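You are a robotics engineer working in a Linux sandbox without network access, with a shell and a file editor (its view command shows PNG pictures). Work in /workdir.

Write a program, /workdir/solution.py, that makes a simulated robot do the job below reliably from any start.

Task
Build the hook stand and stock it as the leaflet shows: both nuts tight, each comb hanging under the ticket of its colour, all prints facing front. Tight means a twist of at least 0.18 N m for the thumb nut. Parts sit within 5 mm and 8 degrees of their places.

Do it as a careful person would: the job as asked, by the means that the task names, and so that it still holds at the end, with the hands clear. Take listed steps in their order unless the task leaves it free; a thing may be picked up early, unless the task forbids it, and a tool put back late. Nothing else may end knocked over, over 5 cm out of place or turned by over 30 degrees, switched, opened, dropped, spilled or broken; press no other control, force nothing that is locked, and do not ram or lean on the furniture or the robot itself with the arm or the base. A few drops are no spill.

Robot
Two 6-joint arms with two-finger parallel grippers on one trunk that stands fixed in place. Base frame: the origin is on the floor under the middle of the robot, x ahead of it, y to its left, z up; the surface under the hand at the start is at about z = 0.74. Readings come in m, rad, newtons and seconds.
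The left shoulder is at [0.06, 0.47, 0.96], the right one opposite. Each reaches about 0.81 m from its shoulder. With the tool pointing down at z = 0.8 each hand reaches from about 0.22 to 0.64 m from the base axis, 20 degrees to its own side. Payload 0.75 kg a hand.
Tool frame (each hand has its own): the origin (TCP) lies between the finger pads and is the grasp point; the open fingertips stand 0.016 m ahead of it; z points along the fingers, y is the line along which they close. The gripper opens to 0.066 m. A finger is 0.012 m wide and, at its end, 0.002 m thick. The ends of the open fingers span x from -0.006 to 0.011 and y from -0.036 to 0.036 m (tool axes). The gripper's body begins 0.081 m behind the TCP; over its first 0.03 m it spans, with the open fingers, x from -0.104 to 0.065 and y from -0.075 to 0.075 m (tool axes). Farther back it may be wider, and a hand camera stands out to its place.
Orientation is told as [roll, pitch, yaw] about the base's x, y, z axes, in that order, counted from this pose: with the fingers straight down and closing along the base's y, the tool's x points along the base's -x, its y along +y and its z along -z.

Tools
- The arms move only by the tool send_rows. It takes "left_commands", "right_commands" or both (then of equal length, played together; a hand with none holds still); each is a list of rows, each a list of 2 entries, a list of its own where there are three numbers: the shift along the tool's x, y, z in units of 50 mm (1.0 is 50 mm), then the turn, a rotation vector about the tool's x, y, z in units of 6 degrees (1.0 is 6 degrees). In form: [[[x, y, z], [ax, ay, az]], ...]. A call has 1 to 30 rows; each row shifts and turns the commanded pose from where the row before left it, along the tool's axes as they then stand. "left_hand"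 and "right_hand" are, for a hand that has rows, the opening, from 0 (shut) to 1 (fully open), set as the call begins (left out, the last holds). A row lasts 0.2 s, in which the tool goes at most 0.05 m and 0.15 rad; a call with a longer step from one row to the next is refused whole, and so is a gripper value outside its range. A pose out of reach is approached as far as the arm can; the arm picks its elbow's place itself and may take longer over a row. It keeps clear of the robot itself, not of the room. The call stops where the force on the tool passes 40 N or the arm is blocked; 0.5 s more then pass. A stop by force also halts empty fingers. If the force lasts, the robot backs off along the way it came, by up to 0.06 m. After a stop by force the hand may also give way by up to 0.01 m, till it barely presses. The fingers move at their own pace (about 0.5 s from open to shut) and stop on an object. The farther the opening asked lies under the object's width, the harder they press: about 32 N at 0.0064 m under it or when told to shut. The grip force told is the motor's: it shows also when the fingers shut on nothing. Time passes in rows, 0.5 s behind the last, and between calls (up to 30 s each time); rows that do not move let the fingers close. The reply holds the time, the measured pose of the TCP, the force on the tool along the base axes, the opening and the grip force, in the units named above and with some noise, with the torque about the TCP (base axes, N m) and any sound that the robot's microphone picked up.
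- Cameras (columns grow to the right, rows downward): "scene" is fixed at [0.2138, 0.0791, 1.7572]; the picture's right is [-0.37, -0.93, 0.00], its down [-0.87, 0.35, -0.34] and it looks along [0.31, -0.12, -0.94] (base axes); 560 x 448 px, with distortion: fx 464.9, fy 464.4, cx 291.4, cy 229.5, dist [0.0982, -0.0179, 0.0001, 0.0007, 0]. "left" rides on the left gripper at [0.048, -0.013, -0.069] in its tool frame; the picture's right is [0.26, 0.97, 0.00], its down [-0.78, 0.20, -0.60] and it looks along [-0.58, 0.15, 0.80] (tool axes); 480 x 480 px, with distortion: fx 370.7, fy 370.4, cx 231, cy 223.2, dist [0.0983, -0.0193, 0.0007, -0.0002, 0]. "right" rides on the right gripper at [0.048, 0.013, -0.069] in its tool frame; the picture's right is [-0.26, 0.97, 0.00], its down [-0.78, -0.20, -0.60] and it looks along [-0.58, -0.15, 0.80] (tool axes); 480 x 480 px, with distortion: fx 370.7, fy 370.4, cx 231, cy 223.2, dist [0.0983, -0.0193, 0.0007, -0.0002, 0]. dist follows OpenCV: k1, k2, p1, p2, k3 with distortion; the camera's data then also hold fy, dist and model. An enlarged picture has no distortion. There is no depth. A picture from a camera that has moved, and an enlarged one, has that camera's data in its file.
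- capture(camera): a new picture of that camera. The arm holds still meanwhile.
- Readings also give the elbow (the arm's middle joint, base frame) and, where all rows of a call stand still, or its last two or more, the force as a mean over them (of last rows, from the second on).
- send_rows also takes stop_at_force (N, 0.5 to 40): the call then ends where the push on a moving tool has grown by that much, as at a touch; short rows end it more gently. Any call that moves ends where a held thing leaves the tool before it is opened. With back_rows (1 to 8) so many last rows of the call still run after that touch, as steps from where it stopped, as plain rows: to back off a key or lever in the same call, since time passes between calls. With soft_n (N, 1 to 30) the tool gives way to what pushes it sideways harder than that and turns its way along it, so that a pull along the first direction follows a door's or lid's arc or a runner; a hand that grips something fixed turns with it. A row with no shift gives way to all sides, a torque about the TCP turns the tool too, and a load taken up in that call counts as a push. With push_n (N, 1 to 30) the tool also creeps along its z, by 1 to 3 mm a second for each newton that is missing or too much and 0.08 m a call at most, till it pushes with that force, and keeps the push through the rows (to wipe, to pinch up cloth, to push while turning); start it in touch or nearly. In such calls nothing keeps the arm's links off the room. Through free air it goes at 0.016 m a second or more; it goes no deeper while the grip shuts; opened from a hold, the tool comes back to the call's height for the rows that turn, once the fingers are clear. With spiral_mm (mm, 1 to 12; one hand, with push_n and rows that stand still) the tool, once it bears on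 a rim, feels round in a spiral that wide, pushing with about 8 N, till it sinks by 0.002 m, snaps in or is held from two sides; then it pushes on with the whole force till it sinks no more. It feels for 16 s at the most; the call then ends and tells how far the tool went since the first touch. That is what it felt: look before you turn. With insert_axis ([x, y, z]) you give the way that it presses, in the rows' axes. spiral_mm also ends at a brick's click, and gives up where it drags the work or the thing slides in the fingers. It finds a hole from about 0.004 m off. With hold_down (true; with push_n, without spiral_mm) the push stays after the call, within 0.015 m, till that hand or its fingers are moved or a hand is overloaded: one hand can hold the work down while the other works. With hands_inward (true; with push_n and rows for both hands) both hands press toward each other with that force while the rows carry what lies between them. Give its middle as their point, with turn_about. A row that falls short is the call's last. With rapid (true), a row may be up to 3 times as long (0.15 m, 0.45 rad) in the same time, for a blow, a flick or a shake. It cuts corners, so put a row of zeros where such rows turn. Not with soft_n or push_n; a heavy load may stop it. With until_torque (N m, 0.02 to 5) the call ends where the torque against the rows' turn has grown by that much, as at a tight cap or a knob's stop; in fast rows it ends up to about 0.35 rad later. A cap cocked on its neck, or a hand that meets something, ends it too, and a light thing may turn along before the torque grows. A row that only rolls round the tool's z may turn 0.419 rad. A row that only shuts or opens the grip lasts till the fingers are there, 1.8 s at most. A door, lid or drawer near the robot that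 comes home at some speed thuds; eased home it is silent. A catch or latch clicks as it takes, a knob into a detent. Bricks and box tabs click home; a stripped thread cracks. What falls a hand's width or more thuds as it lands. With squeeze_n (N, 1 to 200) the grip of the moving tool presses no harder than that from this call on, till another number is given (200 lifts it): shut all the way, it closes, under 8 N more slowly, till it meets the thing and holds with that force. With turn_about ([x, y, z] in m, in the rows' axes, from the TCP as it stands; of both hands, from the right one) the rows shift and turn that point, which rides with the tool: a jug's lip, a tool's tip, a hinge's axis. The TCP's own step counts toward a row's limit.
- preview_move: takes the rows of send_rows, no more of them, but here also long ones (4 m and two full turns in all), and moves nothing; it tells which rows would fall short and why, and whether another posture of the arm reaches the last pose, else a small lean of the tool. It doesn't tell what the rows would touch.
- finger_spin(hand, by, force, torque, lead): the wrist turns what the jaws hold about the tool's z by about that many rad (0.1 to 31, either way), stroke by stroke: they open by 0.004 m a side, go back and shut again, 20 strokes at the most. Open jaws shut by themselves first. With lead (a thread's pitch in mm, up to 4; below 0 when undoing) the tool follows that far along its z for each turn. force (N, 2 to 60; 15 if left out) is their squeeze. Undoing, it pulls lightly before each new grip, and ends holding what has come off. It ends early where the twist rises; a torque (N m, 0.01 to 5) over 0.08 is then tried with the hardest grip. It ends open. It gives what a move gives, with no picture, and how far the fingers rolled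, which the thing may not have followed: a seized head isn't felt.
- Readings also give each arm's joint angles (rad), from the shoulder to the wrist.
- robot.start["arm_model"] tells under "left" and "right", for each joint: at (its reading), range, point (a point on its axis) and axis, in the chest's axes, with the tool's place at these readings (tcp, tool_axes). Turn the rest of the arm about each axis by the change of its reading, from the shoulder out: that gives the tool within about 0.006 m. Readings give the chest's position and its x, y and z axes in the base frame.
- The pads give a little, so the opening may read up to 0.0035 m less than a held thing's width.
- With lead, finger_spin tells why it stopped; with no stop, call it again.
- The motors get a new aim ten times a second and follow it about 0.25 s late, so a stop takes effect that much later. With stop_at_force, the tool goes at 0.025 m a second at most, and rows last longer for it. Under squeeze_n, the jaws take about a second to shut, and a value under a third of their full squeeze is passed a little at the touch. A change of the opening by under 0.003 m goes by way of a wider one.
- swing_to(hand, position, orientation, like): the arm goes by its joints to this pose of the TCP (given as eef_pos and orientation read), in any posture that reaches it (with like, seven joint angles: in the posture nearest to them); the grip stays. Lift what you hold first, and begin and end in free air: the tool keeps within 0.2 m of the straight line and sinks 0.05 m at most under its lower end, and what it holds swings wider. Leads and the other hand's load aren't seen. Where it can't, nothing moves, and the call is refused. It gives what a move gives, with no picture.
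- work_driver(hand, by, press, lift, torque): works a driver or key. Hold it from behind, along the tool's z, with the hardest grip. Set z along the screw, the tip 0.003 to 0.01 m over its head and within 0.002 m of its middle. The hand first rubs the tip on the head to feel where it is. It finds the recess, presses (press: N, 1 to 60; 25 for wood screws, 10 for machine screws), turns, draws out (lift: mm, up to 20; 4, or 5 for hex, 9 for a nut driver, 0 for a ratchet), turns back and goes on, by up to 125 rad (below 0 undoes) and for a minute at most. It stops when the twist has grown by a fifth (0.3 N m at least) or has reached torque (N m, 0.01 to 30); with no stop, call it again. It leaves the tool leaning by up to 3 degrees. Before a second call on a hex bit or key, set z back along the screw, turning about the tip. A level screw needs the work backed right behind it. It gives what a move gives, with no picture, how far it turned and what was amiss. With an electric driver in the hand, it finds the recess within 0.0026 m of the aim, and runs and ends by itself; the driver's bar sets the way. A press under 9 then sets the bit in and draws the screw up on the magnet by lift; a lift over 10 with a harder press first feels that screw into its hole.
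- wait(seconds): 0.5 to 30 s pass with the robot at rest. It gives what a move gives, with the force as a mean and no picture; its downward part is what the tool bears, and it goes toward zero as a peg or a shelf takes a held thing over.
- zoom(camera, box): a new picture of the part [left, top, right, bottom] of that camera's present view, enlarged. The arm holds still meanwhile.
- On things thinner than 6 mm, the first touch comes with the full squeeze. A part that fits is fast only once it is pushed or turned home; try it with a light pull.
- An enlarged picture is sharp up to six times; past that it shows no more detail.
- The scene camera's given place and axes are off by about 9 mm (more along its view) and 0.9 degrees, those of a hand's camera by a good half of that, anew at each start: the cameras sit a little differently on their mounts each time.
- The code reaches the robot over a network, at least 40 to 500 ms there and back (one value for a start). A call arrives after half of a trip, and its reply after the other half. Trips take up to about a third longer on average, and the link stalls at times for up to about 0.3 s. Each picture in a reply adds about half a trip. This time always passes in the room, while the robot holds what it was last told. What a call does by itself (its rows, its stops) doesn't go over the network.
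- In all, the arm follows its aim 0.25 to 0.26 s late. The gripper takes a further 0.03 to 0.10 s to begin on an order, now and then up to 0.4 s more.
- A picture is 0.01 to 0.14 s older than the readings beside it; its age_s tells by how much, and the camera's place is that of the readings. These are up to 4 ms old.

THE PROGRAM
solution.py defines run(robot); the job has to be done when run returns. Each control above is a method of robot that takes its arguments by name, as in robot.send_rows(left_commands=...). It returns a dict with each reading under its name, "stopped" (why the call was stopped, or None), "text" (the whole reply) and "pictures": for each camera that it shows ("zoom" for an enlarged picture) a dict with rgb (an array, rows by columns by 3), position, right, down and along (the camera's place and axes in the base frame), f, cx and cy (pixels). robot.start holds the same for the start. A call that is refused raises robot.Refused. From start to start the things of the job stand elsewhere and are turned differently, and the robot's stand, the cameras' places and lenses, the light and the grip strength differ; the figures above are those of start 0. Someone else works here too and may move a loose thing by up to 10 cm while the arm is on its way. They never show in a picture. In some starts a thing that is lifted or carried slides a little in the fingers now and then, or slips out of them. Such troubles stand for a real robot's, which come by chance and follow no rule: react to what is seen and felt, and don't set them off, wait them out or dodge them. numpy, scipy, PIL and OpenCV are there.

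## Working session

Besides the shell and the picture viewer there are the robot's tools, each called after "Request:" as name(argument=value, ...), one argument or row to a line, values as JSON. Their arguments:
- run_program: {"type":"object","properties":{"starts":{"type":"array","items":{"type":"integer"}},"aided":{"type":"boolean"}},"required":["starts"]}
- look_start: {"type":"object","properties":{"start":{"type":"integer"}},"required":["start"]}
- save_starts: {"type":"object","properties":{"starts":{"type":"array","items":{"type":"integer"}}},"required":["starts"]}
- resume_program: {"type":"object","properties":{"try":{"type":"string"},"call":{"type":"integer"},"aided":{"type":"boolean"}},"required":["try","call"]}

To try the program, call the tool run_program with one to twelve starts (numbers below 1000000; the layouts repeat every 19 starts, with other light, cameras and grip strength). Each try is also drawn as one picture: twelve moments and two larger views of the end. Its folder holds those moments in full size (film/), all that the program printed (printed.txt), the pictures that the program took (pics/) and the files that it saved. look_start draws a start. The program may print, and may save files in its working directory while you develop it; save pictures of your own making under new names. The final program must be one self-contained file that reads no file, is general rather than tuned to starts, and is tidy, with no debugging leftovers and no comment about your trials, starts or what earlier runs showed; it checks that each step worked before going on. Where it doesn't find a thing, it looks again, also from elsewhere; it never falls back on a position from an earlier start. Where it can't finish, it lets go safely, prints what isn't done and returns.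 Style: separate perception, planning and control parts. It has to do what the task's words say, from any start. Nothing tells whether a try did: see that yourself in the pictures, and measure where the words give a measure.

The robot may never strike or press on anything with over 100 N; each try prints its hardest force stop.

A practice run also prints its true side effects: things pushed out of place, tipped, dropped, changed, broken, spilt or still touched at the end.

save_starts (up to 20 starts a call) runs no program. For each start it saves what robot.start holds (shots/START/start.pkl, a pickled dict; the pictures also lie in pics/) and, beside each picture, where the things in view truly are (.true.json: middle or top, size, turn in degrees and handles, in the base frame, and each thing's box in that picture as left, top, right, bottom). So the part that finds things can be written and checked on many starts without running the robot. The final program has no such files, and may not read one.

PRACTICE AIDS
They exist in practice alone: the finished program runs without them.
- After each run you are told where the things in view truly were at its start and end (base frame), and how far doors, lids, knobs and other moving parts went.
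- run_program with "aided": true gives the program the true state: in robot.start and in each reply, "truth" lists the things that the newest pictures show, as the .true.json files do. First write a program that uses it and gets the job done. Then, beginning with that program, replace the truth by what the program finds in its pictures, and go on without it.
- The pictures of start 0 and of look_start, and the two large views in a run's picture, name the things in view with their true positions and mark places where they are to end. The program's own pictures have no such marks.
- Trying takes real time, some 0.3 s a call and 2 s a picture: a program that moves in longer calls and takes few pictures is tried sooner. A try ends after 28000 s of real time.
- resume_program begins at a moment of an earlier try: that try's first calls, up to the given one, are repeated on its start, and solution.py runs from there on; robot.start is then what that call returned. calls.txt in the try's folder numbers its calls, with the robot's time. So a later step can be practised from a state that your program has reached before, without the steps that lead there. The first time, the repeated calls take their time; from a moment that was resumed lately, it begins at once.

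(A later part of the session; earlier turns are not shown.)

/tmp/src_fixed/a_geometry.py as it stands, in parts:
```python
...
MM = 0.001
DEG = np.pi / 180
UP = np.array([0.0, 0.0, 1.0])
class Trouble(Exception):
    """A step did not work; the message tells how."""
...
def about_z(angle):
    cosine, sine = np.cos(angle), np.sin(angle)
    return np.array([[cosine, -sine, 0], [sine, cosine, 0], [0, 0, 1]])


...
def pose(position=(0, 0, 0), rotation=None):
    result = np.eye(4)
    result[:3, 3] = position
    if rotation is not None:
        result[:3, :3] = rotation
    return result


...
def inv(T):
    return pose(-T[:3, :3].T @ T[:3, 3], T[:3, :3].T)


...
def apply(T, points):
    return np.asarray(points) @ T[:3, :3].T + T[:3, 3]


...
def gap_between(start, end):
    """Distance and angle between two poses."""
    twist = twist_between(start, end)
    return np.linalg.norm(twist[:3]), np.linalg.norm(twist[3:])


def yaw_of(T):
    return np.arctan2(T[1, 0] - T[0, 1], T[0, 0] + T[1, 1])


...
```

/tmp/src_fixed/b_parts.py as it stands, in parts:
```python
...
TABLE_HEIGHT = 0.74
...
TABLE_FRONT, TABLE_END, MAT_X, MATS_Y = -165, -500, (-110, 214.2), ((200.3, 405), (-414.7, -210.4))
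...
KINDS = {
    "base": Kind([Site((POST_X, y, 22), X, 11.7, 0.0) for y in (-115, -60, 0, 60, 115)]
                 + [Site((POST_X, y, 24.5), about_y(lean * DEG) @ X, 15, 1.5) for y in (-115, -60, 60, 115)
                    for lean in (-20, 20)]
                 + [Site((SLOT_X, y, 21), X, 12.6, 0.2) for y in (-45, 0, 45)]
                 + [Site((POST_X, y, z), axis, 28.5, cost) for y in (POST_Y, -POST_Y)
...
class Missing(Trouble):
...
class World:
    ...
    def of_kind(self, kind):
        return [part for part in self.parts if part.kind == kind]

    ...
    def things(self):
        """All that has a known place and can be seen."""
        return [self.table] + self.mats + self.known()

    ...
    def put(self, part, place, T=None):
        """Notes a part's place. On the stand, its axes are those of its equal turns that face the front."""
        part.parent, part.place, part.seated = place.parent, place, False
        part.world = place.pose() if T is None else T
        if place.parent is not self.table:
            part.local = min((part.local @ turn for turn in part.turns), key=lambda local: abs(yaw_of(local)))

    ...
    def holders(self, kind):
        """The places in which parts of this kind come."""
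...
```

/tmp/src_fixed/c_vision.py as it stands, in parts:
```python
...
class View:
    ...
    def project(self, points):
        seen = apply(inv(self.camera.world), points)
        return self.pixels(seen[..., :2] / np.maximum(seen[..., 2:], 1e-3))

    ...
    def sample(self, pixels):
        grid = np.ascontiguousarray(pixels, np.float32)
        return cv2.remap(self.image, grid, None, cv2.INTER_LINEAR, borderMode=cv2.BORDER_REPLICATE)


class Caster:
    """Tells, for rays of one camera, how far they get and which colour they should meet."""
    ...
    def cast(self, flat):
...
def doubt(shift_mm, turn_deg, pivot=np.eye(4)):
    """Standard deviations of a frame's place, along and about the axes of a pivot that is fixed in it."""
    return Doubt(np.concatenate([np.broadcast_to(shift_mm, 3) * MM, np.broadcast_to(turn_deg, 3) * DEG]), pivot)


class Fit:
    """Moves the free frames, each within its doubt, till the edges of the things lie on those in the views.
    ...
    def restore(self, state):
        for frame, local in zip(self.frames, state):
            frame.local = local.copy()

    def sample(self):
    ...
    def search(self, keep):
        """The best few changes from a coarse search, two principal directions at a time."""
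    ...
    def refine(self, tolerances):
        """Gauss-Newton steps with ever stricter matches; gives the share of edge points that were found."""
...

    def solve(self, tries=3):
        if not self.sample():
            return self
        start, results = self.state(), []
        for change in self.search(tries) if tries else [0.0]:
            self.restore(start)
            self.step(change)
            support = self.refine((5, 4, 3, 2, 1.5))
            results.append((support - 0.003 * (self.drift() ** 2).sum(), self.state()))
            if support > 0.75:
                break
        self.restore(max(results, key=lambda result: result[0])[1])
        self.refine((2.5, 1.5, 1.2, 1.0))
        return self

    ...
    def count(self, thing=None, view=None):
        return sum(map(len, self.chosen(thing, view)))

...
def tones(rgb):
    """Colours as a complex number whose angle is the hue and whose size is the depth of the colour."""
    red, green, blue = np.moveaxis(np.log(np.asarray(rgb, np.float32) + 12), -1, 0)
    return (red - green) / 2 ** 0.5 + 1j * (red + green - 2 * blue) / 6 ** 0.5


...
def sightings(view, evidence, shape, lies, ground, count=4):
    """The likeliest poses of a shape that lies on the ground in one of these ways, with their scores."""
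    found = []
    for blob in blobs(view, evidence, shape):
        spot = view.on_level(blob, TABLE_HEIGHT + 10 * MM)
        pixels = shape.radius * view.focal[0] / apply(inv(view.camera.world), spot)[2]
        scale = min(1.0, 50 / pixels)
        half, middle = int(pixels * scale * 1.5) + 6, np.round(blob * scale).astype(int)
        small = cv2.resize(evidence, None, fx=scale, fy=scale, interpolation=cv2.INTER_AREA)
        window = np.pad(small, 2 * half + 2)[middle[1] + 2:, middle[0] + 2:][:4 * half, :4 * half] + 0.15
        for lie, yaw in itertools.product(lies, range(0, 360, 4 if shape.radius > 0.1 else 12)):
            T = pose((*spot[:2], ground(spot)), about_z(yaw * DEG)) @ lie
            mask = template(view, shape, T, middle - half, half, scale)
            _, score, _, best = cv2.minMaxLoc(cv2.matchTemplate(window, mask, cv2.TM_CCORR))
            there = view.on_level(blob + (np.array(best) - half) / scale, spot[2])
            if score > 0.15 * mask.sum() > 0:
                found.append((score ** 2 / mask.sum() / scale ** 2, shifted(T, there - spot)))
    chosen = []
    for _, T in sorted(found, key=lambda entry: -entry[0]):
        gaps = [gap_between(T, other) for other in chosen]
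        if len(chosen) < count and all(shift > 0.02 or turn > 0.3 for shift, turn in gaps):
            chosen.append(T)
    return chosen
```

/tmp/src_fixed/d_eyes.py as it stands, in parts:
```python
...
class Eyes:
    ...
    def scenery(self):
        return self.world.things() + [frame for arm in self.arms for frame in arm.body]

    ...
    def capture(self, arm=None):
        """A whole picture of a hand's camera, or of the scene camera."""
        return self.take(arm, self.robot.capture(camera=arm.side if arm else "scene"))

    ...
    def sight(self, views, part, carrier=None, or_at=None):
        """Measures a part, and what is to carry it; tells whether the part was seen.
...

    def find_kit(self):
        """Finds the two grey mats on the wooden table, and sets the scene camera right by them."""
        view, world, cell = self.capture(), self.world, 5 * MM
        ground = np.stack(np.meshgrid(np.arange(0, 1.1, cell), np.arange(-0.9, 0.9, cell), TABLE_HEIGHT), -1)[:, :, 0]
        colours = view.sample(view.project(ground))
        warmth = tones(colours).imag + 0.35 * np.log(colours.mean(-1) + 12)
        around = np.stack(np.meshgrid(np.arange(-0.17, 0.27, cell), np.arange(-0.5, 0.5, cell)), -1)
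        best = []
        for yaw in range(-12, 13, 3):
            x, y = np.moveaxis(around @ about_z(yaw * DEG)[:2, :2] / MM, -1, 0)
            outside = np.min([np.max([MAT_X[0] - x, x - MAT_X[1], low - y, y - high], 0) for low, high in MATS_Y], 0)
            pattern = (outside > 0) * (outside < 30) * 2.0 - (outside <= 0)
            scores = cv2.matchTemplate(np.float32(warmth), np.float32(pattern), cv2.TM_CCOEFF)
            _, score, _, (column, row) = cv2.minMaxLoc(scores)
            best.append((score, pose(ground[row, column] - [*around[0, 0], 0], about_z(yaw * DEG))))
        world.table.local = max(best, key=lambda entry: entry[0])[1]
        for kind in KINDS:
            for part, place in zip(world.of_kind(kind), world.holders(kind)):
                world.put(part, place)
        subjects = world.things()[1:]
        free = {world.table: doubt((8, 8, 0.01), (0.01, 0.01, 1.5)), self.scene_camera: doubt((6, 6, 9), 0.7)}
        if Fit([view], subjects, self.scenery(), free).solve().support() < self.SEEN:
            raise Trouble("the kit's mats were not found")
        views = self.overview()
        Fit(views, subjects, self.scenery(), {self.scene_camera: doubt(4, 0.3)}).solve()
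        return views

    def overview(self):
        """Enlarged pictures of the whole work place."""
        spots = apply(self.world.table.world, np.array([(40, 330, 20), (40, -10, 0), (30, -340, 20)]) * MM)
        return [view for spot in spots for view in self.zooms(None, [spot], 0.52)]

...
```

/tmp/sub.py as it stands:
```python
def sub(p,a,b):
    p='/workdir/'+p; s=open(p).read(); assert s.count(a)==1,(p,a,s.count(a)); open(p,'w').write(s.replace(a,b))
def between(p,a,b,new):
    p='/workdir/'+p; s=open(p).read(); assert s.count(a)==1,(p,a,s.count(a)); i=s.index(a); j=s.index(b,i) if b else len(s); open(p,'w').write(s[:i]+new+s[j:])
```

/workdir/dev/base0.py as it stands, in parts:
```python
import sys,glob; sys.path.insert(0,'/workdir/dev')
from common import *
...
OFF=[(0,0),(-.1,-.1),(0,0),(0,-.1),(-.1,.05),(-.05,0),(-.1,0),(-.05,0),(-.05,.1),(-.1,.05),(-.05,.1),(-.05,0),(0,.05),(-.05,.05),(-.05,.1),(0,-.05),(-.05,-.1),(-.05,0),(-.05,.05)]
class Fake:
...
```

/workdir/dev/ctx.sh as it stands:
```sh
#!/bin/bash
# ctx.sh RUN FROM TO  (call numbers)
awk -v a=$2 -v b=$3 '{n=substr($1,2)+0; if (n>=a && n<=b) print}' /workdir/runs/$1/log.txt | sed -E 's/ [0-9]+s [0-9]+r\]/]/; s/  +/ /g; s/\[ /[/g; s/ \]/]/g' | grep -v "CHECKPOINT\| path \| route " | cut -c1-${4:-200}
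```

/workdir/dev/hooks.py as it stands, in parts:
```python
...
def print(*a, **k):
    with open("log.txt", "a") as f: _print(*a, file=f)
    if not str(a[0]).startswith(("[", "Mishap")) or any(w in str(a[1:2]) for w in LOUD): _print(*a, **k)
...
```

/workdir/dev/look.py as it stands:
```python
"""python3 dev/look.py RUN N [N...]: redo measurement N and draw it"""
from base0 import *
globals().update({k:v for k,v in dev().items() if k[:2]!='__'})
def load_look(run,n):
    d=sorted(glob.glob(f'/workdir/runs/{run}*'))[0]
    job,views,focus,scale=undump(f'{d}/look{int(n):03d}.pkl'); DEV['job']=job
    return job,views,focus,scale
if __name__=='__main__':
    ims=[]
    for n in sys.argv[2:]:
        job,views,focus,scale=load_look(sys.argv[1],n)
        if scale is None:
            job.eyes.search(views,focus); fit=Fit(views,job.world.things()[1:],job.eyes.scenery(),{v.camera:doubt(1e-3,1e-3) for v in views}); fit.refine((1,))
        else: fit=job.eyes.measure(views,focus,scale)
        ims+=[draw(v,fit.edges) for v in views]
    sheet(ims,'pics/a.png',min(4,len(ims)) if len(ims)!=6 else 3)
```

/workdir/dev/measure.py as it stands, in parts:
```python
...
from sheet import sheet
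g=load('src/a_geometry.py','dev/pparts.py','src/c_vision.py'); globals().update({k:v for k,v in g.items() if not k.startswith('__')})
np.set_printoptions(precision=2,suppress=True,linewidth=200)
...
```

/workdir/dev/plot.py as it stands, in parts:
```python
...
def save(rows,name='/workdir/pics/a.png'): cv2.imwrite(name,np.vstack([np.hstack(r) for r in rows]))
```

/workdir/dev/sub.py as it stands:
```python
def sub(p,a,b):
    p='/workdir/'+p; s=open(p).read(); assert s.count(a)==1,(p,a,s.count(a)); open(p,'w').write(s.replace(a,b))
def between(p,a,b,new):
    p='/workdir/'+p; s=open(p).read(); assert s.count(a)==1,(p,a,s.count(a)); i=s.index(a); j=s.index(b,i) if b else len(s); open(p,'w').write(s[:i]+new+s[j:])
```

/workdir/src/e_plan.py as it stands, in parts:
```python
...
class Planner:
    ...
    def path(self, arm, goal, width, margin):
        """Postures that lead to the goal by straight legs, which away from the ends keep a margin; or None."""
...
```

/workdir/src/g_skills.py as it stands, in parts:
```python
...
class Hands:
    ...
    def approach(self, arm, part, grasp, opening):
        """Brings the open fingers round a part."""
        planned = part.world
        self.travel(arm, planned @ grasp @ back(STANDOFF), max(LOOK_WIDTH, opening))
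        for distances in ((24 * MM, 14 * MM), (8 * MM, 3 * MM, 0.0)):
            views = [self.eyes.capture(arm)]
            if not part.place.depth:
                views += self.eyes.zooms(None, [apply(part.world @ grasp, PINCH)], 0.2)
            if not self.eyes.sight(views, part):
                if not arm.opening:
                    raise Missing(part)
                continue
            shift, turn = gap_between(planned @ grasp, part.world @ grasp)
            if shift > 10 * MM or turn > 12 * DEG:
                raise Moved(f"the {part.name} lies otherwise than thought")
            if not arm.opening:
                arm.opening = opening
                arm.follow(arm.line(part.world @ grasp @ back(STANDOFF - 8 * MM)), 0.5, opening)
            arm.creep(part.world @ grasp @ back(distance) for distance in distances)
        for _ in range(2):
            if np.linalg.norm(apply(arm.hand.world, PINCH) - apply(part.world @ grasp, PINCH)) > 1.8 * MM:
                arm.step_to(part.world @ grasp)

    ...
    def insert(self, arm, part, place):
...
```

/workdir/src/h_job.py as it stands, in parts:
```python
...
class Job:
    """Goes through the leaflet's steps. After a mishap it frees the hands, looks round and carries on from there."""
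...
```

View /workdir/pics/a.png

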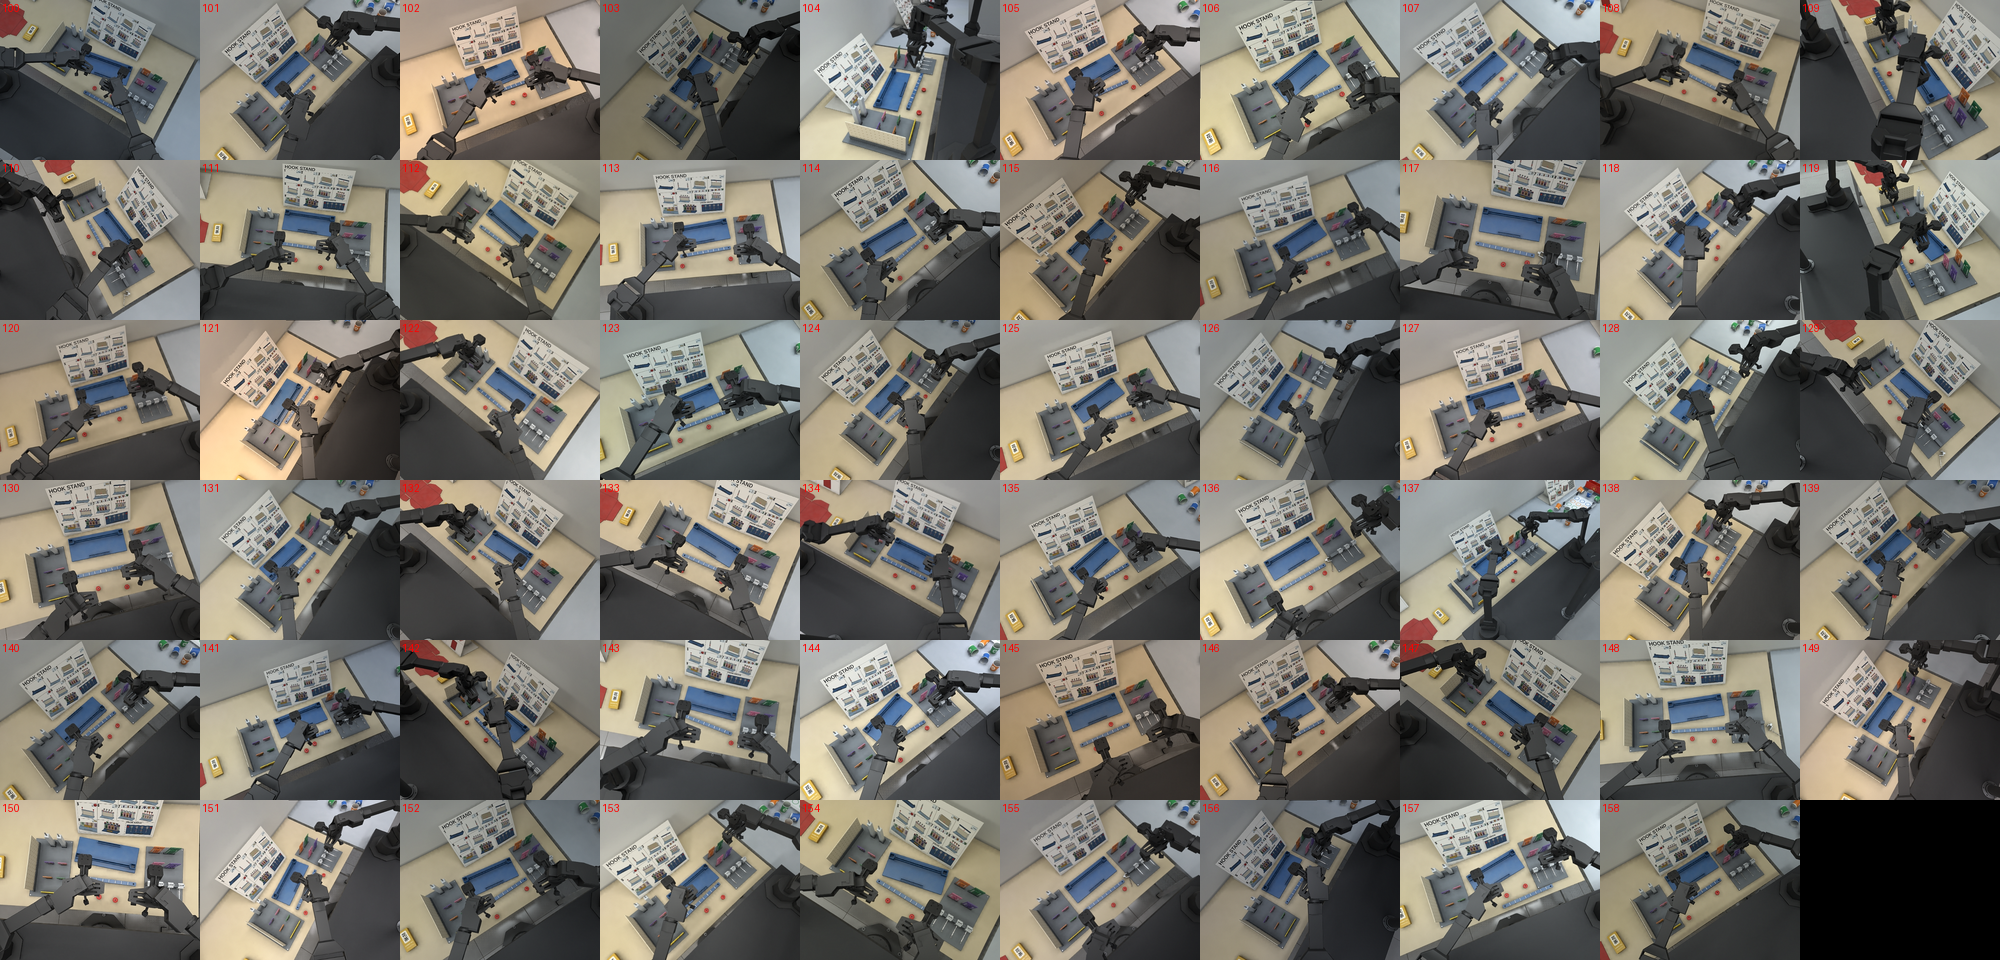

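```bash
cd /workdir; cat > /tmp/ed2.py <<'E'
import sys; sys.path.insert(0,'/workdir/dev')
from sub import *
between('src/d_eyes.py','    def find_kit(self):','    def overview(self):','''    def kit_guesses(self, view):
        """The likeliest poses of the kit, by the look of its two grey mats on the wooden table."""
        def warmth(colours):
            return np.float32(tones(colours).imag + 0.35 * np.log(colours.mean(-1) + 12))

        def grid(xs, ys):
            return np.stack(np.meshgrid(np.arange(*xs, 5 * MM), np.arange(*ys, 5 * MM), 0.0), -1)[:, :, 0]

        table, found = self.world.table, []
        ground, around = grid((0, 1.1), (-0.9, 0.9)) + UP * TABLE_HEIGHT, grid((-0.17, 0.27), (-0.5, 0.5))
        seen = warmth(view.sample(view.project(ground)))
        for yaw in range(-12, 13, 3):
            table.local = pose((0.42, 0, TABLE_HEIGHT), about_z(yaw * DEG))
            x, y, _ = np.moveaxis(around @ about_z(yaw * DEG) / MM, -1, 0)
            near = np.min([np.max([MAT_X[0] - x, x - MAT_X[1], low - y, y - high], 0) for low, high in MATS_Y], 0) < 35
            rays = apply(inv(view.camera.world), around[near] + table.local[:3, 3])
            expected = warmth(Caster(view.camera.world, self.world.things()).cast(rays[:, :2] / rays[:, 2:])[1])
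            pattern = np.zeros(near.shape, np.float32)
            pattern[near] = expected - expected.mean()
            scores = cv2.matchTemplate(seen, pattern, cv2.TM_CCORR)
            for row, column in np.argwhere(scores == cv2.dilate(scores, np.ones((9, 9)))):
                found.append((scores[row, column], pose(ground[row, column] - around[0, 0], about_z(yaw * DEG))))
        return distinct(found, 5, 0.03, 5 * DEG)

    def find_kit(self):
        """Finds the mats with what stands on them, and sets the scene camera right by them."""
        view, world, camera = self.capture(), self.world, self.scene_camera.local
        for kind in KINDS:
            for part, place in zip(world.of_kind(kind), world.holders(kind)):
                world.put(part, place)
        subjects, results = world.things()[1:], []
        free = {world.table: doubt((8, 8, 0.01), (0.01, 0.01, 1.5)), self.scene_camera: doubt((6, 6, 9), 0.7)}
        for world.table.local in self.kit_guesses(view):
            fit = Fit([view], subjects, self.scenery(), free).solve()
            results.append((fit.support(), fit.state()))
            self.scene_camera.local = camera
        support, state = max(results, key=lambda result: result[0])
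        if support < 0.3:
            raise Trouble("the kit's mats were not found")
        fit.restore(state)
        views = self.overview()
        Fit(views, subjects, self.scenery(), {self.scene_camera: doubt(4, 0.3)}).solve()
        return views

''')
between('src/c_vision.py','    chosen = []\n    for _, T in sorted(found',None,'''    return distinct(found, count, 0.02, 0.3)


def distinct(scored, count, shift, turn):
    """The best few of these scored poses that differ from each other by a shift or a turn."""
    chosen = []
    for _, T in sorted(scored, key=lambda entry: -entry[0]):
        if len(chosen) < count and all(np.greater(gap_between(T, other), (shift, turn)).any() for other in chosen):
            chosen.append(T)
    return chosen
''')
sub('src/c_vision.py','''        start, results = self.state(), []
''','''        start, count, results = self.state(), self.count(), []
''')
sub('src/c_vision.py','''            support = self.refine((5, 4, 3, 2, 1.5))
''','''            support = self.refine((5, 4, 3, 2, 1.5)) * min(self.count() / count, 1) ** 0.5
''')
sub('src/c_vision.py','''    def solve(self, tries=3):
''','''    def solve(self, tries=3):
        """Refines the best changes of the search and keeps the best; hiding edges from view earns nothing."""
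''')
sub('src/c_vision.py',"for change in self.search(tries) if tries else [0.0]:","for change in self.search(tries):")
sub('src/g_skills.py','''            if not self.eyes.sight(views, part):
                if not arm.opening:
                    raise Missing(part)
                continue
            shift''','''            if not self.eyes.sight(views, part) and not arm.opening:
                raise Missing(part)
            shift''')
E
grep -n "solve(0\|solve(tries\|\.solve([0-9]" src/*.py; python3 /tmp/ed2.py; cat > dev/t_kit.py <<'E'
from base0 import *
import time
ns=[int(a) for a in sys.argv[1:]]
for n in ns:
    r=Fake(n); j=Job(r); e=j.eyes; w=j.world; t=time.time()
    sup=[]; old=Fit.solve
    def solve(s,*a): old(s,*a); sup.append(round(s.support(),2)); return s
    Fit.solve=solve
    try: e.find_kit(); err=(w.table.world[:2,3]-np.add(OFF[n%19],(0.47,0)))*1e3; msg=f"{err.round()} {yaw_of(w.table.world)/DEG:.1f}"+(' BAD' if np.abs(err).max()>40 else '')
    except Trouble as x: msg='FAIL'
    Fit.solve=old
    print(n,msg,sup,f'{time.time()-t:.0f}s',flush=True)
E
cd dev; (python3 t_kit.py 54 16 $(seq 100 128) > /tmp/k1.txt 2>&1 &  python3 t_kit.py $(seq 129 158) > /tmp/k2.txt 2>&1; wait); cat /tmp/k1.txt /tmp/k2.txt; python3 look.py 035_start21 48 52
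```

```text
54 [ 8. -9.] 0.1 [0.72, 0.25, 0.23, 0.23, 0.19, 0.69] 3s
16 [-7. 23.] 0.6 [0.81, 0.28, 0.8, 0.24, 0.26, 0.76] 3s
100 [-11.  18.] -0.3 [0.82, 0.79, 0.46, 0.78, 0.83, 0.74] 3s
101 [-6.  2.] 0.1 [0.81, 0.52, 0.81, 0.2, 0.21, 0.77] 3s
102 [ 4. -6.] 0.8 [0.85, 0.72, 0.35, 0.35, 0.24, 0.72] 3s
103 [-10. -19.] 0.0 [0.8, 0.64, 0.51, 0.21, 0.57, 0.78] 3s
104 [-10.   3.] 0.2 [0.73, 0.48, 0.15, 0.17, 0.37, 0.7] 4s
105 [  2. -16.] 0.9 [0.82, 0.82, 0.61, 0.14, 0.37, 0.76] 3s
106 [ 3. -0.] -0.2 [0.83, 0.48, 0.31, 0.65, 0.83, 0.78] 3s
107 [15.  8.] 0.2 [0.73, 0.69, 0.16, 0.19, 0.24, 0.62] 4s
108 [-9. -3.] -1.2 [0.78, 0.41, 0.74, 0.23, 0.8, 0.65] 4s
109 [-2. 19.] 0.6 [0.81, 0.8, 0.3, 0.81, 0.25, 0.77] 4s
110 [-4.  5.] 0.1 [0.82, 0.82, 0.17, 0.82, 0.82, 0.74] 4s
111 [-9. -7.] -0.1 [0.72, 0.49, 0.28, 0.14, 0.27, 0.7] 4s
112 [0. 4.] 0.1 [0.82, 0.65, 0.8, 0.81, 0.21, 0.67] 3s
113 [-11.  -5.] -0.1 [0.84, 0.57, 0.34, 0.53, 0.21, 0.74] 3s
114 [5. 5.] 0.5 [0.81, 0.79, 0.75, 0.81, 0.19, 0.75] 3s
115 [-11.  -3.] 1.1 [0.81, 0.6, 0.82, 0.21, 0.16, 0.78] 3s
116 [-24.  -5.] 1.0 [0.74, 0.43, 0.74, 0.74, 0.16, 0.63] 4s
117 [2. 3.] 0.5 [0.83, 0.83, 0.46, 0.82, 0.49, 0.76] 3s
118 [ -3. -21.] 0.3 [0.79, 0.38, 0.69, 0.13, 0.1, 0.68] 4s
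119 [-2. -7.] 0.5 [0.81, 0.23, 0.29, 0.81, 0.81, 0.75] 2s
120 [  1. -14.] -0.1 [0.83, 0.59, 0.53, 0.33, 0.19, 0.72] 3s
121 [-19.   3.] -1.6 [0.82, 0.81, 0.47, 0.84, 0.79, 0.73] 3s
122 [7. 8.] -2.0 [0.83, 0.83, 0.17, 0.82, 0.81, 0.67] 3s
123 [ 4. 17.] 1.6 [0.87, 0.85, 0.86, 0.25, 0.21, 0.73] 3s
124 [-15.  -5.] -1.5 [0.85, 0.83, 0.45, 0.26, 0.85, 0.75] 2s
125 [-4. -9.] 1.1 [0.81, 0.84, 0.85, 0.74, 0.16, 0.74] 3s
126 [ 2. -5.] 1.6 [0.81, 0.45, 0.77, 0.57, 0.82, 0.71] 3s
127 [ 1. 17.] 0.5 [0.79, 0.4, 0.58, 0.25, 0.18, 0.7] 3s
128 [-3.  3.] 0.5 [0.81, 0.2, 0.46, 0.27, 0.74, 0.75] 2s
129 [ 12. -10.] -0.8 [0.81, 0.8, 0.8, 0.7, 0.13, 0.7] 4s
130 [-19.   3.] -1.0 [0.8, 0.46, 0.71, 0.8, 0.8, 0.74] 4s
131 [-20.   3.] 0.8 [0.8, 0.63, 0.83, 0.36, 0.21, 0.69] 3s
132 [-4.  6.] -0.1 [0.85, 0.36, 0.42, 0.44, 0.55, 0.74] 3s
133 [  6. -11.] -0.9 [0.81, 0.43, 0.8, 0.28, 0.21, 0.72] 3s
134 [  9. -19.] -0.8 [0.78, 0.39, 0.36, 0.47, 0.52, 0.61] 4s
135 [2. 3.] 1.0 [0.81, 0.24, 0.62, 0.8, 0.59, 0.73] 4s
136 [-4.  4.] -0.4 [0.8, 0.79, 0.6, 0.25, 0.8, 0.68] 5s
137 [-19. -14.] -0.3 [0.79, 0.78, 0.8, 0.38, 0.35, 0.67] 4s
138 [3. 6.] 0.7 [0.82, 0.45, 0.81, 0.58, 0.79, 0.75] 4s
139 [-6. -5.] -0.0 [0.84, 0.79, 0.55, 0.36, 0.77, 0.75] 4s
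140 [8. 8.] 0.4 [0.78, 0.36, 0.64, 0.11, 0.19, 0.69] 4s
141 [-10. -16.] -1.4 [0.8, 0.75, 0.73, 0.56, 0.22, 0.68] 4s
142 [11. 14.] -0.4 [0.86, 0.28, 0.32, 0.45, 0.86, 0.77] 3s
143 [1. 2.] 0.4 [0.76, 0.7, 0.76, 0.72, 0.7, 0.67] 4s
144 [ 2. -3.] -0.1 [0.82, 0.6, 0.13, 0.65, 0.2, 0.76] 3s
145 [-11.  -9.] 1.3 [0.84, 0.73, 0.75, 0.85, 0.44, 0.76] 3s
146 [18. -6.] 0.1 [0.78, 0.45, 0.4, 0.73, 0.21, 0.71] 4s
147 [-4. -5.] -0.5 [0.82, 0.56, 0.42, 0.78, 0.8, 0.74] 4s
148 [1. 6.] 0.3 [0.82, 0.79, 0.62, 0.81, 0.23, 0.74] 3s
149 [ -4. -16.] -0.4 [0.77, 0.54, 0.71, 0.21, 0.26, 0.67] 3s
150 [ 8. -2.] -0.1 [0.83, 0.68, 0.47, 0.11, 0.54, 0.78] 3s
151 [ 3. -5.] 0.6 [0.83, 0.45, 0.83, 0.4, 0.81, 0.74] 3s
152 [19. -3.] 0.4 [0.79, 0.53, 0.74, 0.61, 0.17, 0.7] 3s
153 [-13.  -8.] -1.3 [0.81, 0.77, 0.2, 0.52, 0.82, 0.68] 3s
154 [ 5. -0.] -0.5 [0.8, 0.64, 0.59, 0.32, 0.17, 0.73] 4s
155 [-12.  -1.] -0.0 [0.79, 0.39, 0.25, 0.75, 0.67, 0.62] 3s
156 [-12. -13.] 0.7 [0.84, 0.4, 0.8, 0.86, 0.68, 0.77] 2s
157 [-1.  8.] -1.0 [0.8, 0.37, 0.75, 0.81, 0.33, 0.69] 3s
158 [-2. -9.] 0.3 [0.83, 0.64, 0.54, 0.28, 0.2, 0.77] 3s
[0 0s 0r]  look1 x1.0 111_left:0.52/245 | panel:0.37/101 | left hand [-0.05  0.15  0.04  0.05  0.06  0.03] 0.2s
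[0 0s 0r]  look2 x1.0 114_left:0.53/252 | panel:0.36/103 | left hand [ 0.02  0.12  0.14  0.06  0.02 -0.02] 0.2s
```

```bash
cd /workdir; python3 - <<'E'
import sys; sys.path.insert(0,'/workdir/dev')
from sub import *
sub('src/d_eyes.py',"if support < 0.3:\n            raise Trouble(\"the kit","if support < self.SEEN:\n            raise Trouble(\"the kit")
E
dev/ctx.sh 035_start22 1085 1112 240; echo; dev/ctx.sh 035_start28 880 905 240; echo; dev/ctx.sh 035_start28 1140 1165 250
```

```text
[1085] truth orange comb [374. -119. 858.] -90.0 1 moved 4
[1085] step err [0.4 1.1 0.2] 0.2d lag [-5.1 -1.6 -12.8 9.4 4.1 -0.4] F [-7.8 -10.4 -2.] s 2.3 off [0.2 0.9 0.2]
[1086] truth display hook [390. -120. 902.] -91.0 2 moved 2
[1086] truth orange comb [376. -120. 854.] -91.0 1 moved 5
[1086] width 62.0 -> 61.9 force 0.0
[1090] look143 x1.0 363_zoom:0.44/750 364_right:0.47/695 365_zoom:0.32/1153 | orange comb:0.82/250 | left hand [0.3 0. -0.8 -0. 0.1 0.2]; right hand [0.1 -0.5 -0.4 0. -0. 0.2]; orange comb [-0.4 -0.3 0. -0.5 0.4 -0.3]; base [-0.1 -0.3 -0. -
[1090] done; misfit [0.5 0.7] True
[1090] CARRY purple comb right cost 0.41 width 2 open [20.3 20.3] from [568.5 -451.5 746. -0.5 1.5] to [376.3 -202.5 798.8 -1.4 0.6] depth 38 z [0.3 -0. -10.] [-0.1 -0. -10.] xz 0.0 strain 0.00 0.00
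[1093] look144 x1.0 366_right:0.68/424 | purple comb:0.25/74 | right hand [-0.1 -0.8 0.1 -0.1 0.1 0.]; base [0.6 -0.1 -0. -0. 0. -0.1] 0.4s
[1093] look145 x3.5 366_right:0.68/401 | purple comb:0.29/51 | right hand [-0.1 0.1 -0.1 0. -0. -0.1]; base [0.4 -0.1 -0. -0. 0. -0.] 0.3s
[1093] TROUBLE Missing('the purple comb is not where it should be') ['carry:2575', 'pick:2375', 'grip:2330', 'approach:2315']
[1094] search146 base 0.7 [386.3 -100.3 740.1 -0.9 0.1] 1.7s
[1099] CARRY purple comb right cost 0.30 width 2 open [20.3 20.3] from [568.5 -451.5 746. -0.5 1.5] to [377.1 -202.2 800. -1.4 1.1] depth 38 z [0.3 -0. -10.] [-0.2 -0.1 -10.] xz -0.0 strain 0.00 0.00
[1101] look147 x1.0 371_right:0.69/328 | purple comb:0.44/78 | right hand [-0.5 0.7 -0.2 -0. -0.2 0.2]; purple comb [0.1 0.1 0. 0.1 -0.4 0.1] 0.3s
[1101] look148 x3.5 371_right:0.69/328 | purple comb:0.44/78 | right hand [-0.4 0.2 -0.1 -0.1 -0.1 0.1]; purple comb [-0.2 -1. 0. -0.4 -0.4 0.3] 0.3s
[1103] step err [-0.2 -0.8 -1.6] 0.5d lag [-0. -14.8 7.3 -10. -4.8 11.1] F [4.6 -0.7 4.] 
[1104] step err [0.3 1.2 0.3] 0.0d lag [-0.9 -15.1 8.4 -10. -5.6 10.] F [4.2 -0.1 4.1] 
[1105] look149 x1.0 372_right:0.56/351 | purple comb:0.39/101 | right hand [-0.5 0.1 0.1 -0.1 -0.3 -0.] 0.3s
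[1105] look150 x3.5 372_right:0.63/353 | purple comb:0.43/108 | right hand [-0.4 0.1 0. -0.1 -0.2 -0.1]; purple comb [0.5 4.8 7.1 3.5 -1.6 0.2] 0.3s
[1106] step err [-0.4 1. -0.4] 0.4d lag [-1.7 -15. 7.7 -10. -5.1 10.] F [4.6 0.2 4.] 
[1107] width 0.0 -> 1.2 force 32.7
[1108] truth purple comb [566. -435. 836.] -90.0 2 moved 35
[1109] truth purple comb [560. -436. 875.] -90.0 2 moved 39
[1110] truth purple comb [238. -275. 1105.] -91.0 1 moved 427
[1111] truth purple comb [319. -187. 863.] -91.0 2 moved 270
[1111] lookout [-327.5 1.6 157.4] 2.6s
[1112] truth purple comb [318. -188. 860.] -91.0 2 moved 3

[880] truth orange comb [366. -6. 854.] -88.0 2 moved 6
[880] width 20.3 -> 20.2 force 0.1
[884] look105 x1.0 263_zoom:0.46/460 264_right:0.58/875 265_zoom:0.45/1111 | orange comb:0.86/218 | left hand [-1. -0.2 -0.5 -0. -0.1 0.1]; right hand [-0.1 0.4 -0.8 -0.1 -0.1 -0.]; orange comb [-1.1 1.3 -0. 1.2 0.3 2.5]; base [0. -0.1 -0.1
[884] done; misfit [0.8 2.8] True
[884] CARRY purple comb right cost 0.41 width 2 open [20.3 20.3] from [473.4 -273.9 746. 0.1 1.5] to [369. -65.9 800.8 -0.2 0.4] depth 38 z [0.3 0. -10.] [-0. -0. -10.] xz -0.0 strain 0.00 0.00
[887] look106 x1.0 266_right:0.66/635 | purple comb:0.37/55 | right hand [0. 1.5 1. -0.1 0. -0.]; base [0.1 0.9 0. -0.1 -0. -0.] 0.7s
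[887] look107 x3.5 266_right:0.64/619 | purple comb:0.35/42 | right hand [-0. 0.1 0.1 -0. 0. -0.]; base [0.1 0.2 0. -0.1 -0. -0.] 0.8s
[887] TROUBLE Missing('the purple comb is not where it should be') ['carry:2575', 'pick:2375', 'grip:2330', 'approach:2315']
[888] search108 base 0.68 [378.7 35.8 740.3 -0.4 0.2] 1.6s
[893] CARRY purple comb right cost 0.40 width 2 open [20.3 20.3] from [473.4 -273.9 746. 0.1 1.5] to [368.8 -65.3 801.1 -0.3 0.5] depth 38 z [0.3 1.7 -9.8] [-0. 1.7 -9.9] xz 0.2 strain 0.00 0.00
[895] look109 x1.0 271_right:0.75/293 | purple comb:0.52/43 | right hand [1.9 -1.7 0.7 -0. 0.2 -0.1]; purple comb [-0.2 0.1 0. 0.5 0.5 0.1] 0.3s
[895] look110 x3.5 271_right:0.70/326 | purple comb:0.44/76 | right hand [-0.3 -0.2 0.1 0.1 -0.1 -0.]; purple comb [9.4 0.8 0. 1. -4.7 -0.1] 0.3s
[897] step err [-0.3 0.1 1.] 0.1d lag [2.9 -3.7 -1.6 -10.5 -2.6 14.7] F [2.5 -0.3 4.8] 
[898] step err [-0.2 0.1 0.2] 0.2d lag [2.7 -3.4 -1.8 -10.5 -2.6 14.8] F [1.9 0.2 5.1] 
[899] look111 x1.0 272_right:0.63/328 | purple comb:0.37/78 | right hand [0.1 0.5 0.2 -0.1 0.1 0.] 0.3s
[899] look112 x3.5 272_right:0.60/306 | purple comb:0.37/56 | right hand [-0.8 0.2 0.1 -0.1 -0.3 -0.] 0.2s
[900] step err [-0.2 1.3 0.3] 0.5d lag [1.1 -3.5 -1.2 -10. -3. 13.1] F [2.5 0.4 5.] 
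[901] width 0.0 -> 1.0 force 29.8
[902] truth purple comb [469. -285. 836.] -89.0 1 moved 35
[903] truth purple comb [241. -178. 1106.] -90.0 1 moved 369
[904] truth purple comb [311. -75. 864.] -90.0 1 moved 264
[904] lookout [-182.2 255. 156.9] 2.4s
[905] truth purple comb [311. -76. 861.] -90.0 2 moved 3

[1141] width 22.0 -> 21.9 force 0.0
[1146] look140 x1.0 344_zoom:0.24/530 345_left:0.43/522 346_zoom:0.43/614 347_zoom:0.32/340 | sign:0.09/313 | left hand [-2.3 1.6 2. 0.1 0.2 -0.1]; right hand [-0.2 -0.2 -0.3 0.1 -0.1 0.1]; base [0. 0.4 -0.4 0.1 -0.1 0.1] 2.7s
[1146] look141 x3.5 344_zoom:0.35/560 345_left:0.58/473 346_zoom:0.43/622 347_zoom:0.26/353 | sign:0.54/313 | left hand [-4.1 2.3 3.2 0.4 -0.2 0.4]; right hand [-0.4 -0.7 0.3 -0. -0.2 0.1]; sign [-1.9 -1.2 -6.4 1.4 -11.6 0.9] 2.7s
[1146] look142 x3.5 344_zoom:0.39/548 345_left:0.62/512 346_zoom:0.45/636 347_zoom:0.31/359 | sign:0.42/343 | left hand [-0.2 0.6 0.6 0. 0.1 0.]; right hand [0.3 -0.4 0.4 -0. 0.1 0.]; sign [4.2 -1.4 -4.8 4.4 -9.9 1.9]; base [0.4 -0.2 -0. 0.1 -0. -0.2
[1146] done; misfit [11.9 5.6] False
[1146] TROUBLE Trouble('no sign can be brought to its place') ['work:2811', 'stepping:3100', 'advance:2790', 'fill:2758']
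[1147] search143 base 0.57 [379.5 35.9 739.7 -0.4 0.3] 3.3s
[1160] look144 x1.0 352_left:0.48/740 353_zoom:0.45/544 354_right:0.61/934 355_zoom:0.56/551 356_zoom:0.42/649 | sign:0.68/418 | left hand [-0.7 0. -2.9 0.2 -0.6 0.]; right hand [2.3 0.6 0.4 0.1 0.1 0.]; sign [1. 0.5 3.7 -0.5 4.4 0.1]; base [0.1 -0.3
[1162] TROUBLE Trouble('no sign can be brought to its place') ['work:2811', 'stepping:3100', 'advance:2790', 'fill:2758']
[1163] search145 base 0.61 [379.1 36.1 739.5 -0.4 0.2] 2.6s
```

```bash
cd /workdir; rm -f pics/a.png; python3 dev/look.py 035_start22 144 149 150 >/dev/null; cp pics/a.png pics/b.png; python3 dev/look.py 035_start28 106 109 111 > /dev/null; python3 -c "
from PIL import Image
a,b=Image.open('pics/b.png'),Image.open('pics/a.png'); im=Image.new('RGB',(a.width,a.height*2)); im.paste(a,(0,0)); im.paste(b,(0,a.height)); im.save('pics/a.png')"
```

```text
(no output)
```

View /workdir/pics/a.png

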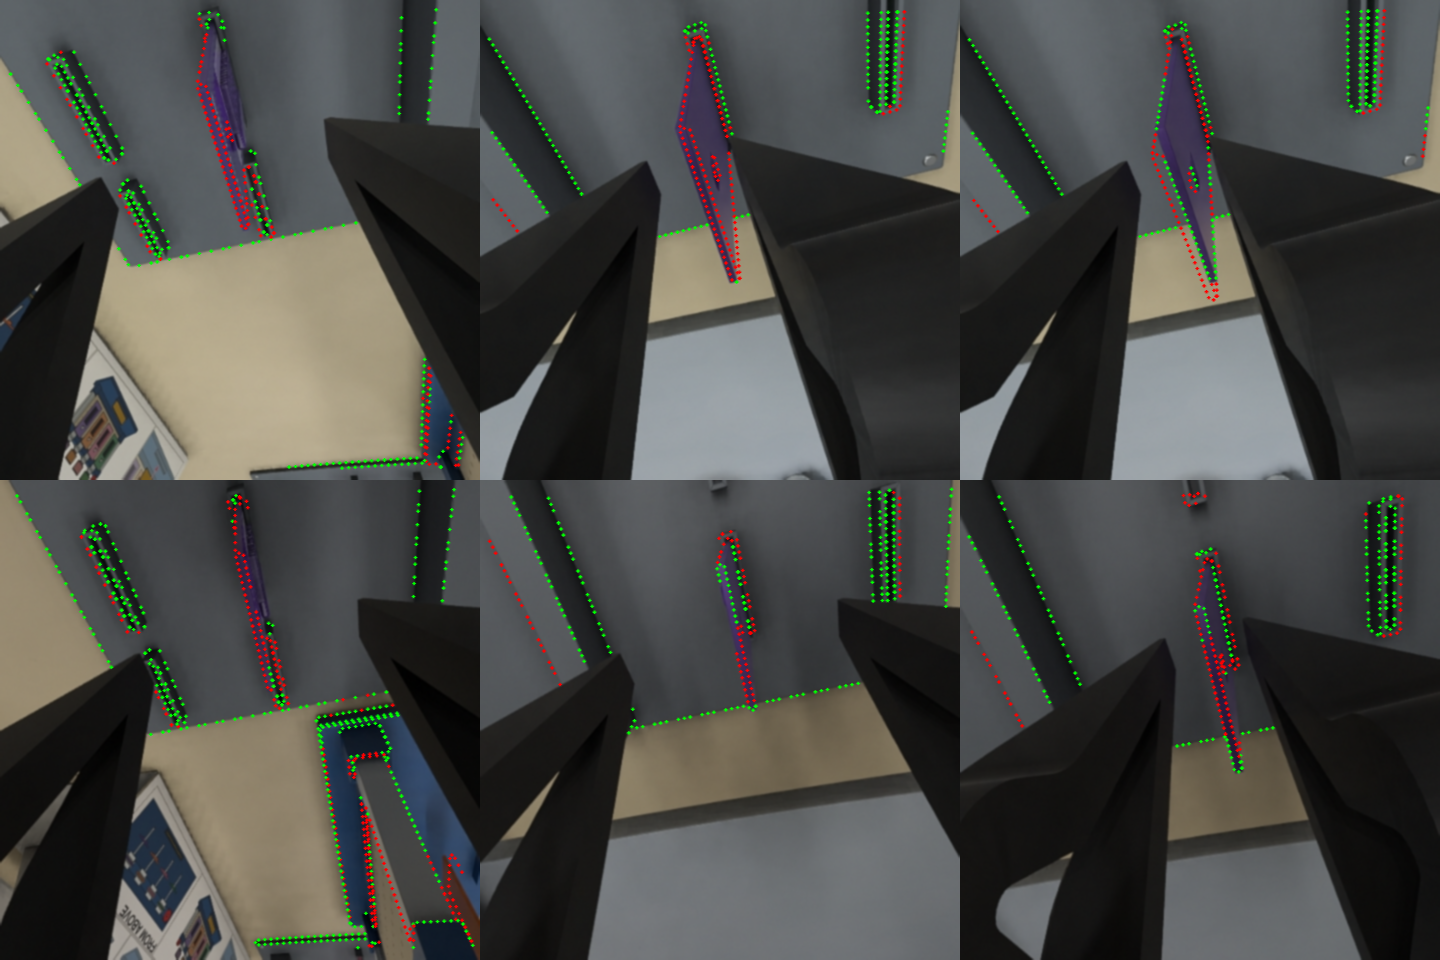

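```bash
cd /workdir; grep -n "CARRY sign" runs/035_start28/log.txt | cut -c1-250; dev/ctx.sh 035_start28 1108 1141 210; rm -f pics/a.png; python3 dev/look.py 035_start28 144 > /dev/null
```

```text
1243:[1092 1811s 1832r] CARRY sign left cost 1.13 width 4 open [22. 22.] from [287.2 335.7 746.    0.1   0. ] to [318.3  35.7 757.4  -0.2  17.4] depth 6 z [  0.   0. -10.] [ 3.  -0.  -9.5] xz 0.0 strain 0.21 0.00
1315:[1191 2010s 2011r] CARRY sign right cost 3.43 width 4 open [22. 22.] from [316.8  35.4 756.4  -0.1  15.6] to [318.2  35.9 757.   -0.3  17.1] depth 6 z [ 2.6 -1.8 -9.5] [ 2.9 -1.7 -9.4] xz 0.2 strain 0.27 0.25
1384:[1282 2154s 2169r] CARRY sign right cost 2.75 width 4 open [22. 22.] from [318.   35.3 757.4  -0.3  17.5] to [318.2  35.3 756.8  -0.2  17.3] depth 6 z [ 3.   1.7 -9.4] [ 2.9  1.7 -9.4] xz -0.2 strain 0.00 0.00
[1115] look138 x1.0 333_zoom:0.43/405 334_zoom:0.33/442 335_zoom:0.61/644 336_zoom:0.50/383 337_right:0.53/782 338_left:0.59/330 | sign:0.79/308 base:0.46/1305 | left hand [0.7 -1. -0.2 0. -0.1 0.1]; right hand
[1115] watch: s 31.3 off [1. -2.7 0.9 1.9 -2.7 0.5] turn 1.0 spread [2.5 13.2 7. 4.3 1.2 1.3]
[1116] step err [0.4 0.6 -1.6] 0.3d lag [-3.2 -14.9 -0.5 -16.4 2.6 6.8] F [0.3 -3.5 3.4] s 24.8 off [-0.3 0.6 -0.1 -0.6 0.6 -0.2]
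[1117] step err [-0.2 -0.1 0.] 0.5d lag [-1.1 -15.3 -0.8 -21.2 2. 9.6] F [-4.4 11.3 1.2] s 19.5 off [0.1 -0. 0.2 -0.7 -0. -0.4]
[1118] step err [-0.8 -1.4 0.8] 0.6d lag [-0.3 -14.4 -1.3 -21.1 3.6 13.5] F [-4. 8.9 3.3] s 16.0 off [-0.8 -1.4 -0.6 0. -1.4 0.3]
[1119] step err [0.9 -0.5 -0.2] 0.2d lag [-0.9 -14.9 -0.5 -20.8 3.6 11.7] F [-4.8 12. 1.8] s 11.8 off [1. -0.8 -0.1 0.6 -0.8 -0.]
[1120] step err [0.3 2.4 -1.8] 0.4d lag [-0.9 -14.7 -2.8 -21.4 4.9 11.1] F [0.8 -3.5 2.9] s 8.0 off [0.8 2.2 0.3 0.1 2.2 -0.1]
[1125] look139 x1.0 339_zoom:0.48/380 340_zoom:0.34/384 341_zoom:0.59/497 342_zoom:0.46/370 343_left:0.50/352 | sign:0.76/260 base:0.44/1069 | left hand [0.7 -0.7 -0.6 -0.1 0. 0.2]; right hand [3.3 3.6 -4. 0.3 
[1125] watch: s 5.0 off [2.9 3.5 -0.5 2.3 3.5 0.6] turn 0.7 spread [2.8 15.2 7.5 5.4 1.5 1.6]
[1126] step err [1.4 1. 0.2] 0.1d lag [-2.1 -14.4 -3. -21. 4.8 10.1] F [0.7 1.8 -6.7] s 20.0 off [1.1 1. 0.6 1.3 1. 0.5]
[1127] step err [-0.4 -1. 1.5] 0.4d lag [-1.8 -12.9 -4.1 -21.1 6.4 11.2] F [-4. 9.1 2.5] s 16.5 off [0.3 -1. -0.3 0.5 -1. 0.5]
[1128] step err [0.5 0.7 -0.6] 0.4d lag [-2.1 -13.6 -3.3 -20.9 5.3 11.2] F [0.3 -1.4 3.8] s 11.3 off [0.2 0.5 -0.1 0.9 0.5 0.3]
[1129] step err [0. 1.8 -2.5] 0.5d lag [-2.4 -14.9 -3.3 -20.9 4.6 10.6] F [-3.5 8.9 2.5] s 7.5 off [-0.2 1.9 0.2 0.5 1.9 -0.4]
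[1130] step err [0.7 0.2 0.2] 0.6d lag [-2.7 -15.1 -2.7 -20.9 3.9 10.6] F [-4.2 13. 2.5] s 7.0 off [0.2 0.2 0.2 1.2 0.2 -0.4]
[1131] step err [0.5 -0.5 -2.] 0.2d lag [-3.1 -16.7 -1.4 -20.1 4. 10.1] F [5.9 -13.3 -5.1] s 18.3 off [-0.5 -0.4 -0.1 -0.4 -0.4 -0.1]
[1132] step err [-0.4 1.6 -0.] 0.3d lag [-2.9 -16.1 -3.6 -21. 3.6 10.] F [-2.9 6.8 1.7] s 15.0 off [-0.3 1.5 0.2 -0.5 1.5 -0.5]
[1133] step err [0.9 -3.6 1.8] 0.2d lag [-2.6 -16.6 -1.2 -21. 3.8 10.9] F [-4.6 12.2 1.2] s 13.0 off [1.4 -3.6 0.6 1.4 -3.6 1.]
[1134] step err [-0.3 -1.2 0.1] 0.1d lag [-2.6 -17.6 1. -20.1 2.1 10.] F [4.5 -14.7 -5.] s 10.0 off [-0.3 -1.2 -0. -0.3 -1.2 0.1]
[1135] step err [0.2 0.9 0.5] 0.4d lag [-2.6 -16.6 -0.5 -20.9 2.8 12.] F [0.8 -3.6 3.6] s 7.5 off [-0.2 0.7 -0.1 0.4 0.7 0.2]
[1136] step err [-0. -0.6 0.4] 0.3d lag [-2.6 -16.5 -0.3 -20.8 3.1 11.] F [-5. 10.3 3.] s 5.0 off [-0. -0.5 -0.4 0. -0.5 0.1]
[1137] step err [0.8 -0.1 -0.5] 0.6d lag [-2.6 -16.4 -1.3 -22.3 4.8 12.9] F [0.7 -4. 4.6] s 1.5 off [0.7 -0.2 -0.5 0.9 -0.2 0.5]
[1138] step err [1.3 1.2 0.8] 0.3d lag [-3.5 -15.9 -2.8 -23.5 4.5 13.1] F [-2. 5.7 6.4] s -0.7 off [2. 1.1 -0.3 2.3 1.1 0.4]
[1139] step err [0.2 0. 2.5] 0.2d lag [-3.5 -14.9 0. -22.7 2.9 11.5] F [-4.3 10.4 6.] s -1.2 off [2.3 1.2 -0.2 2.4 1.2 0.3]
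[1141] width 22.0 -> 21.9 force 0.0
```

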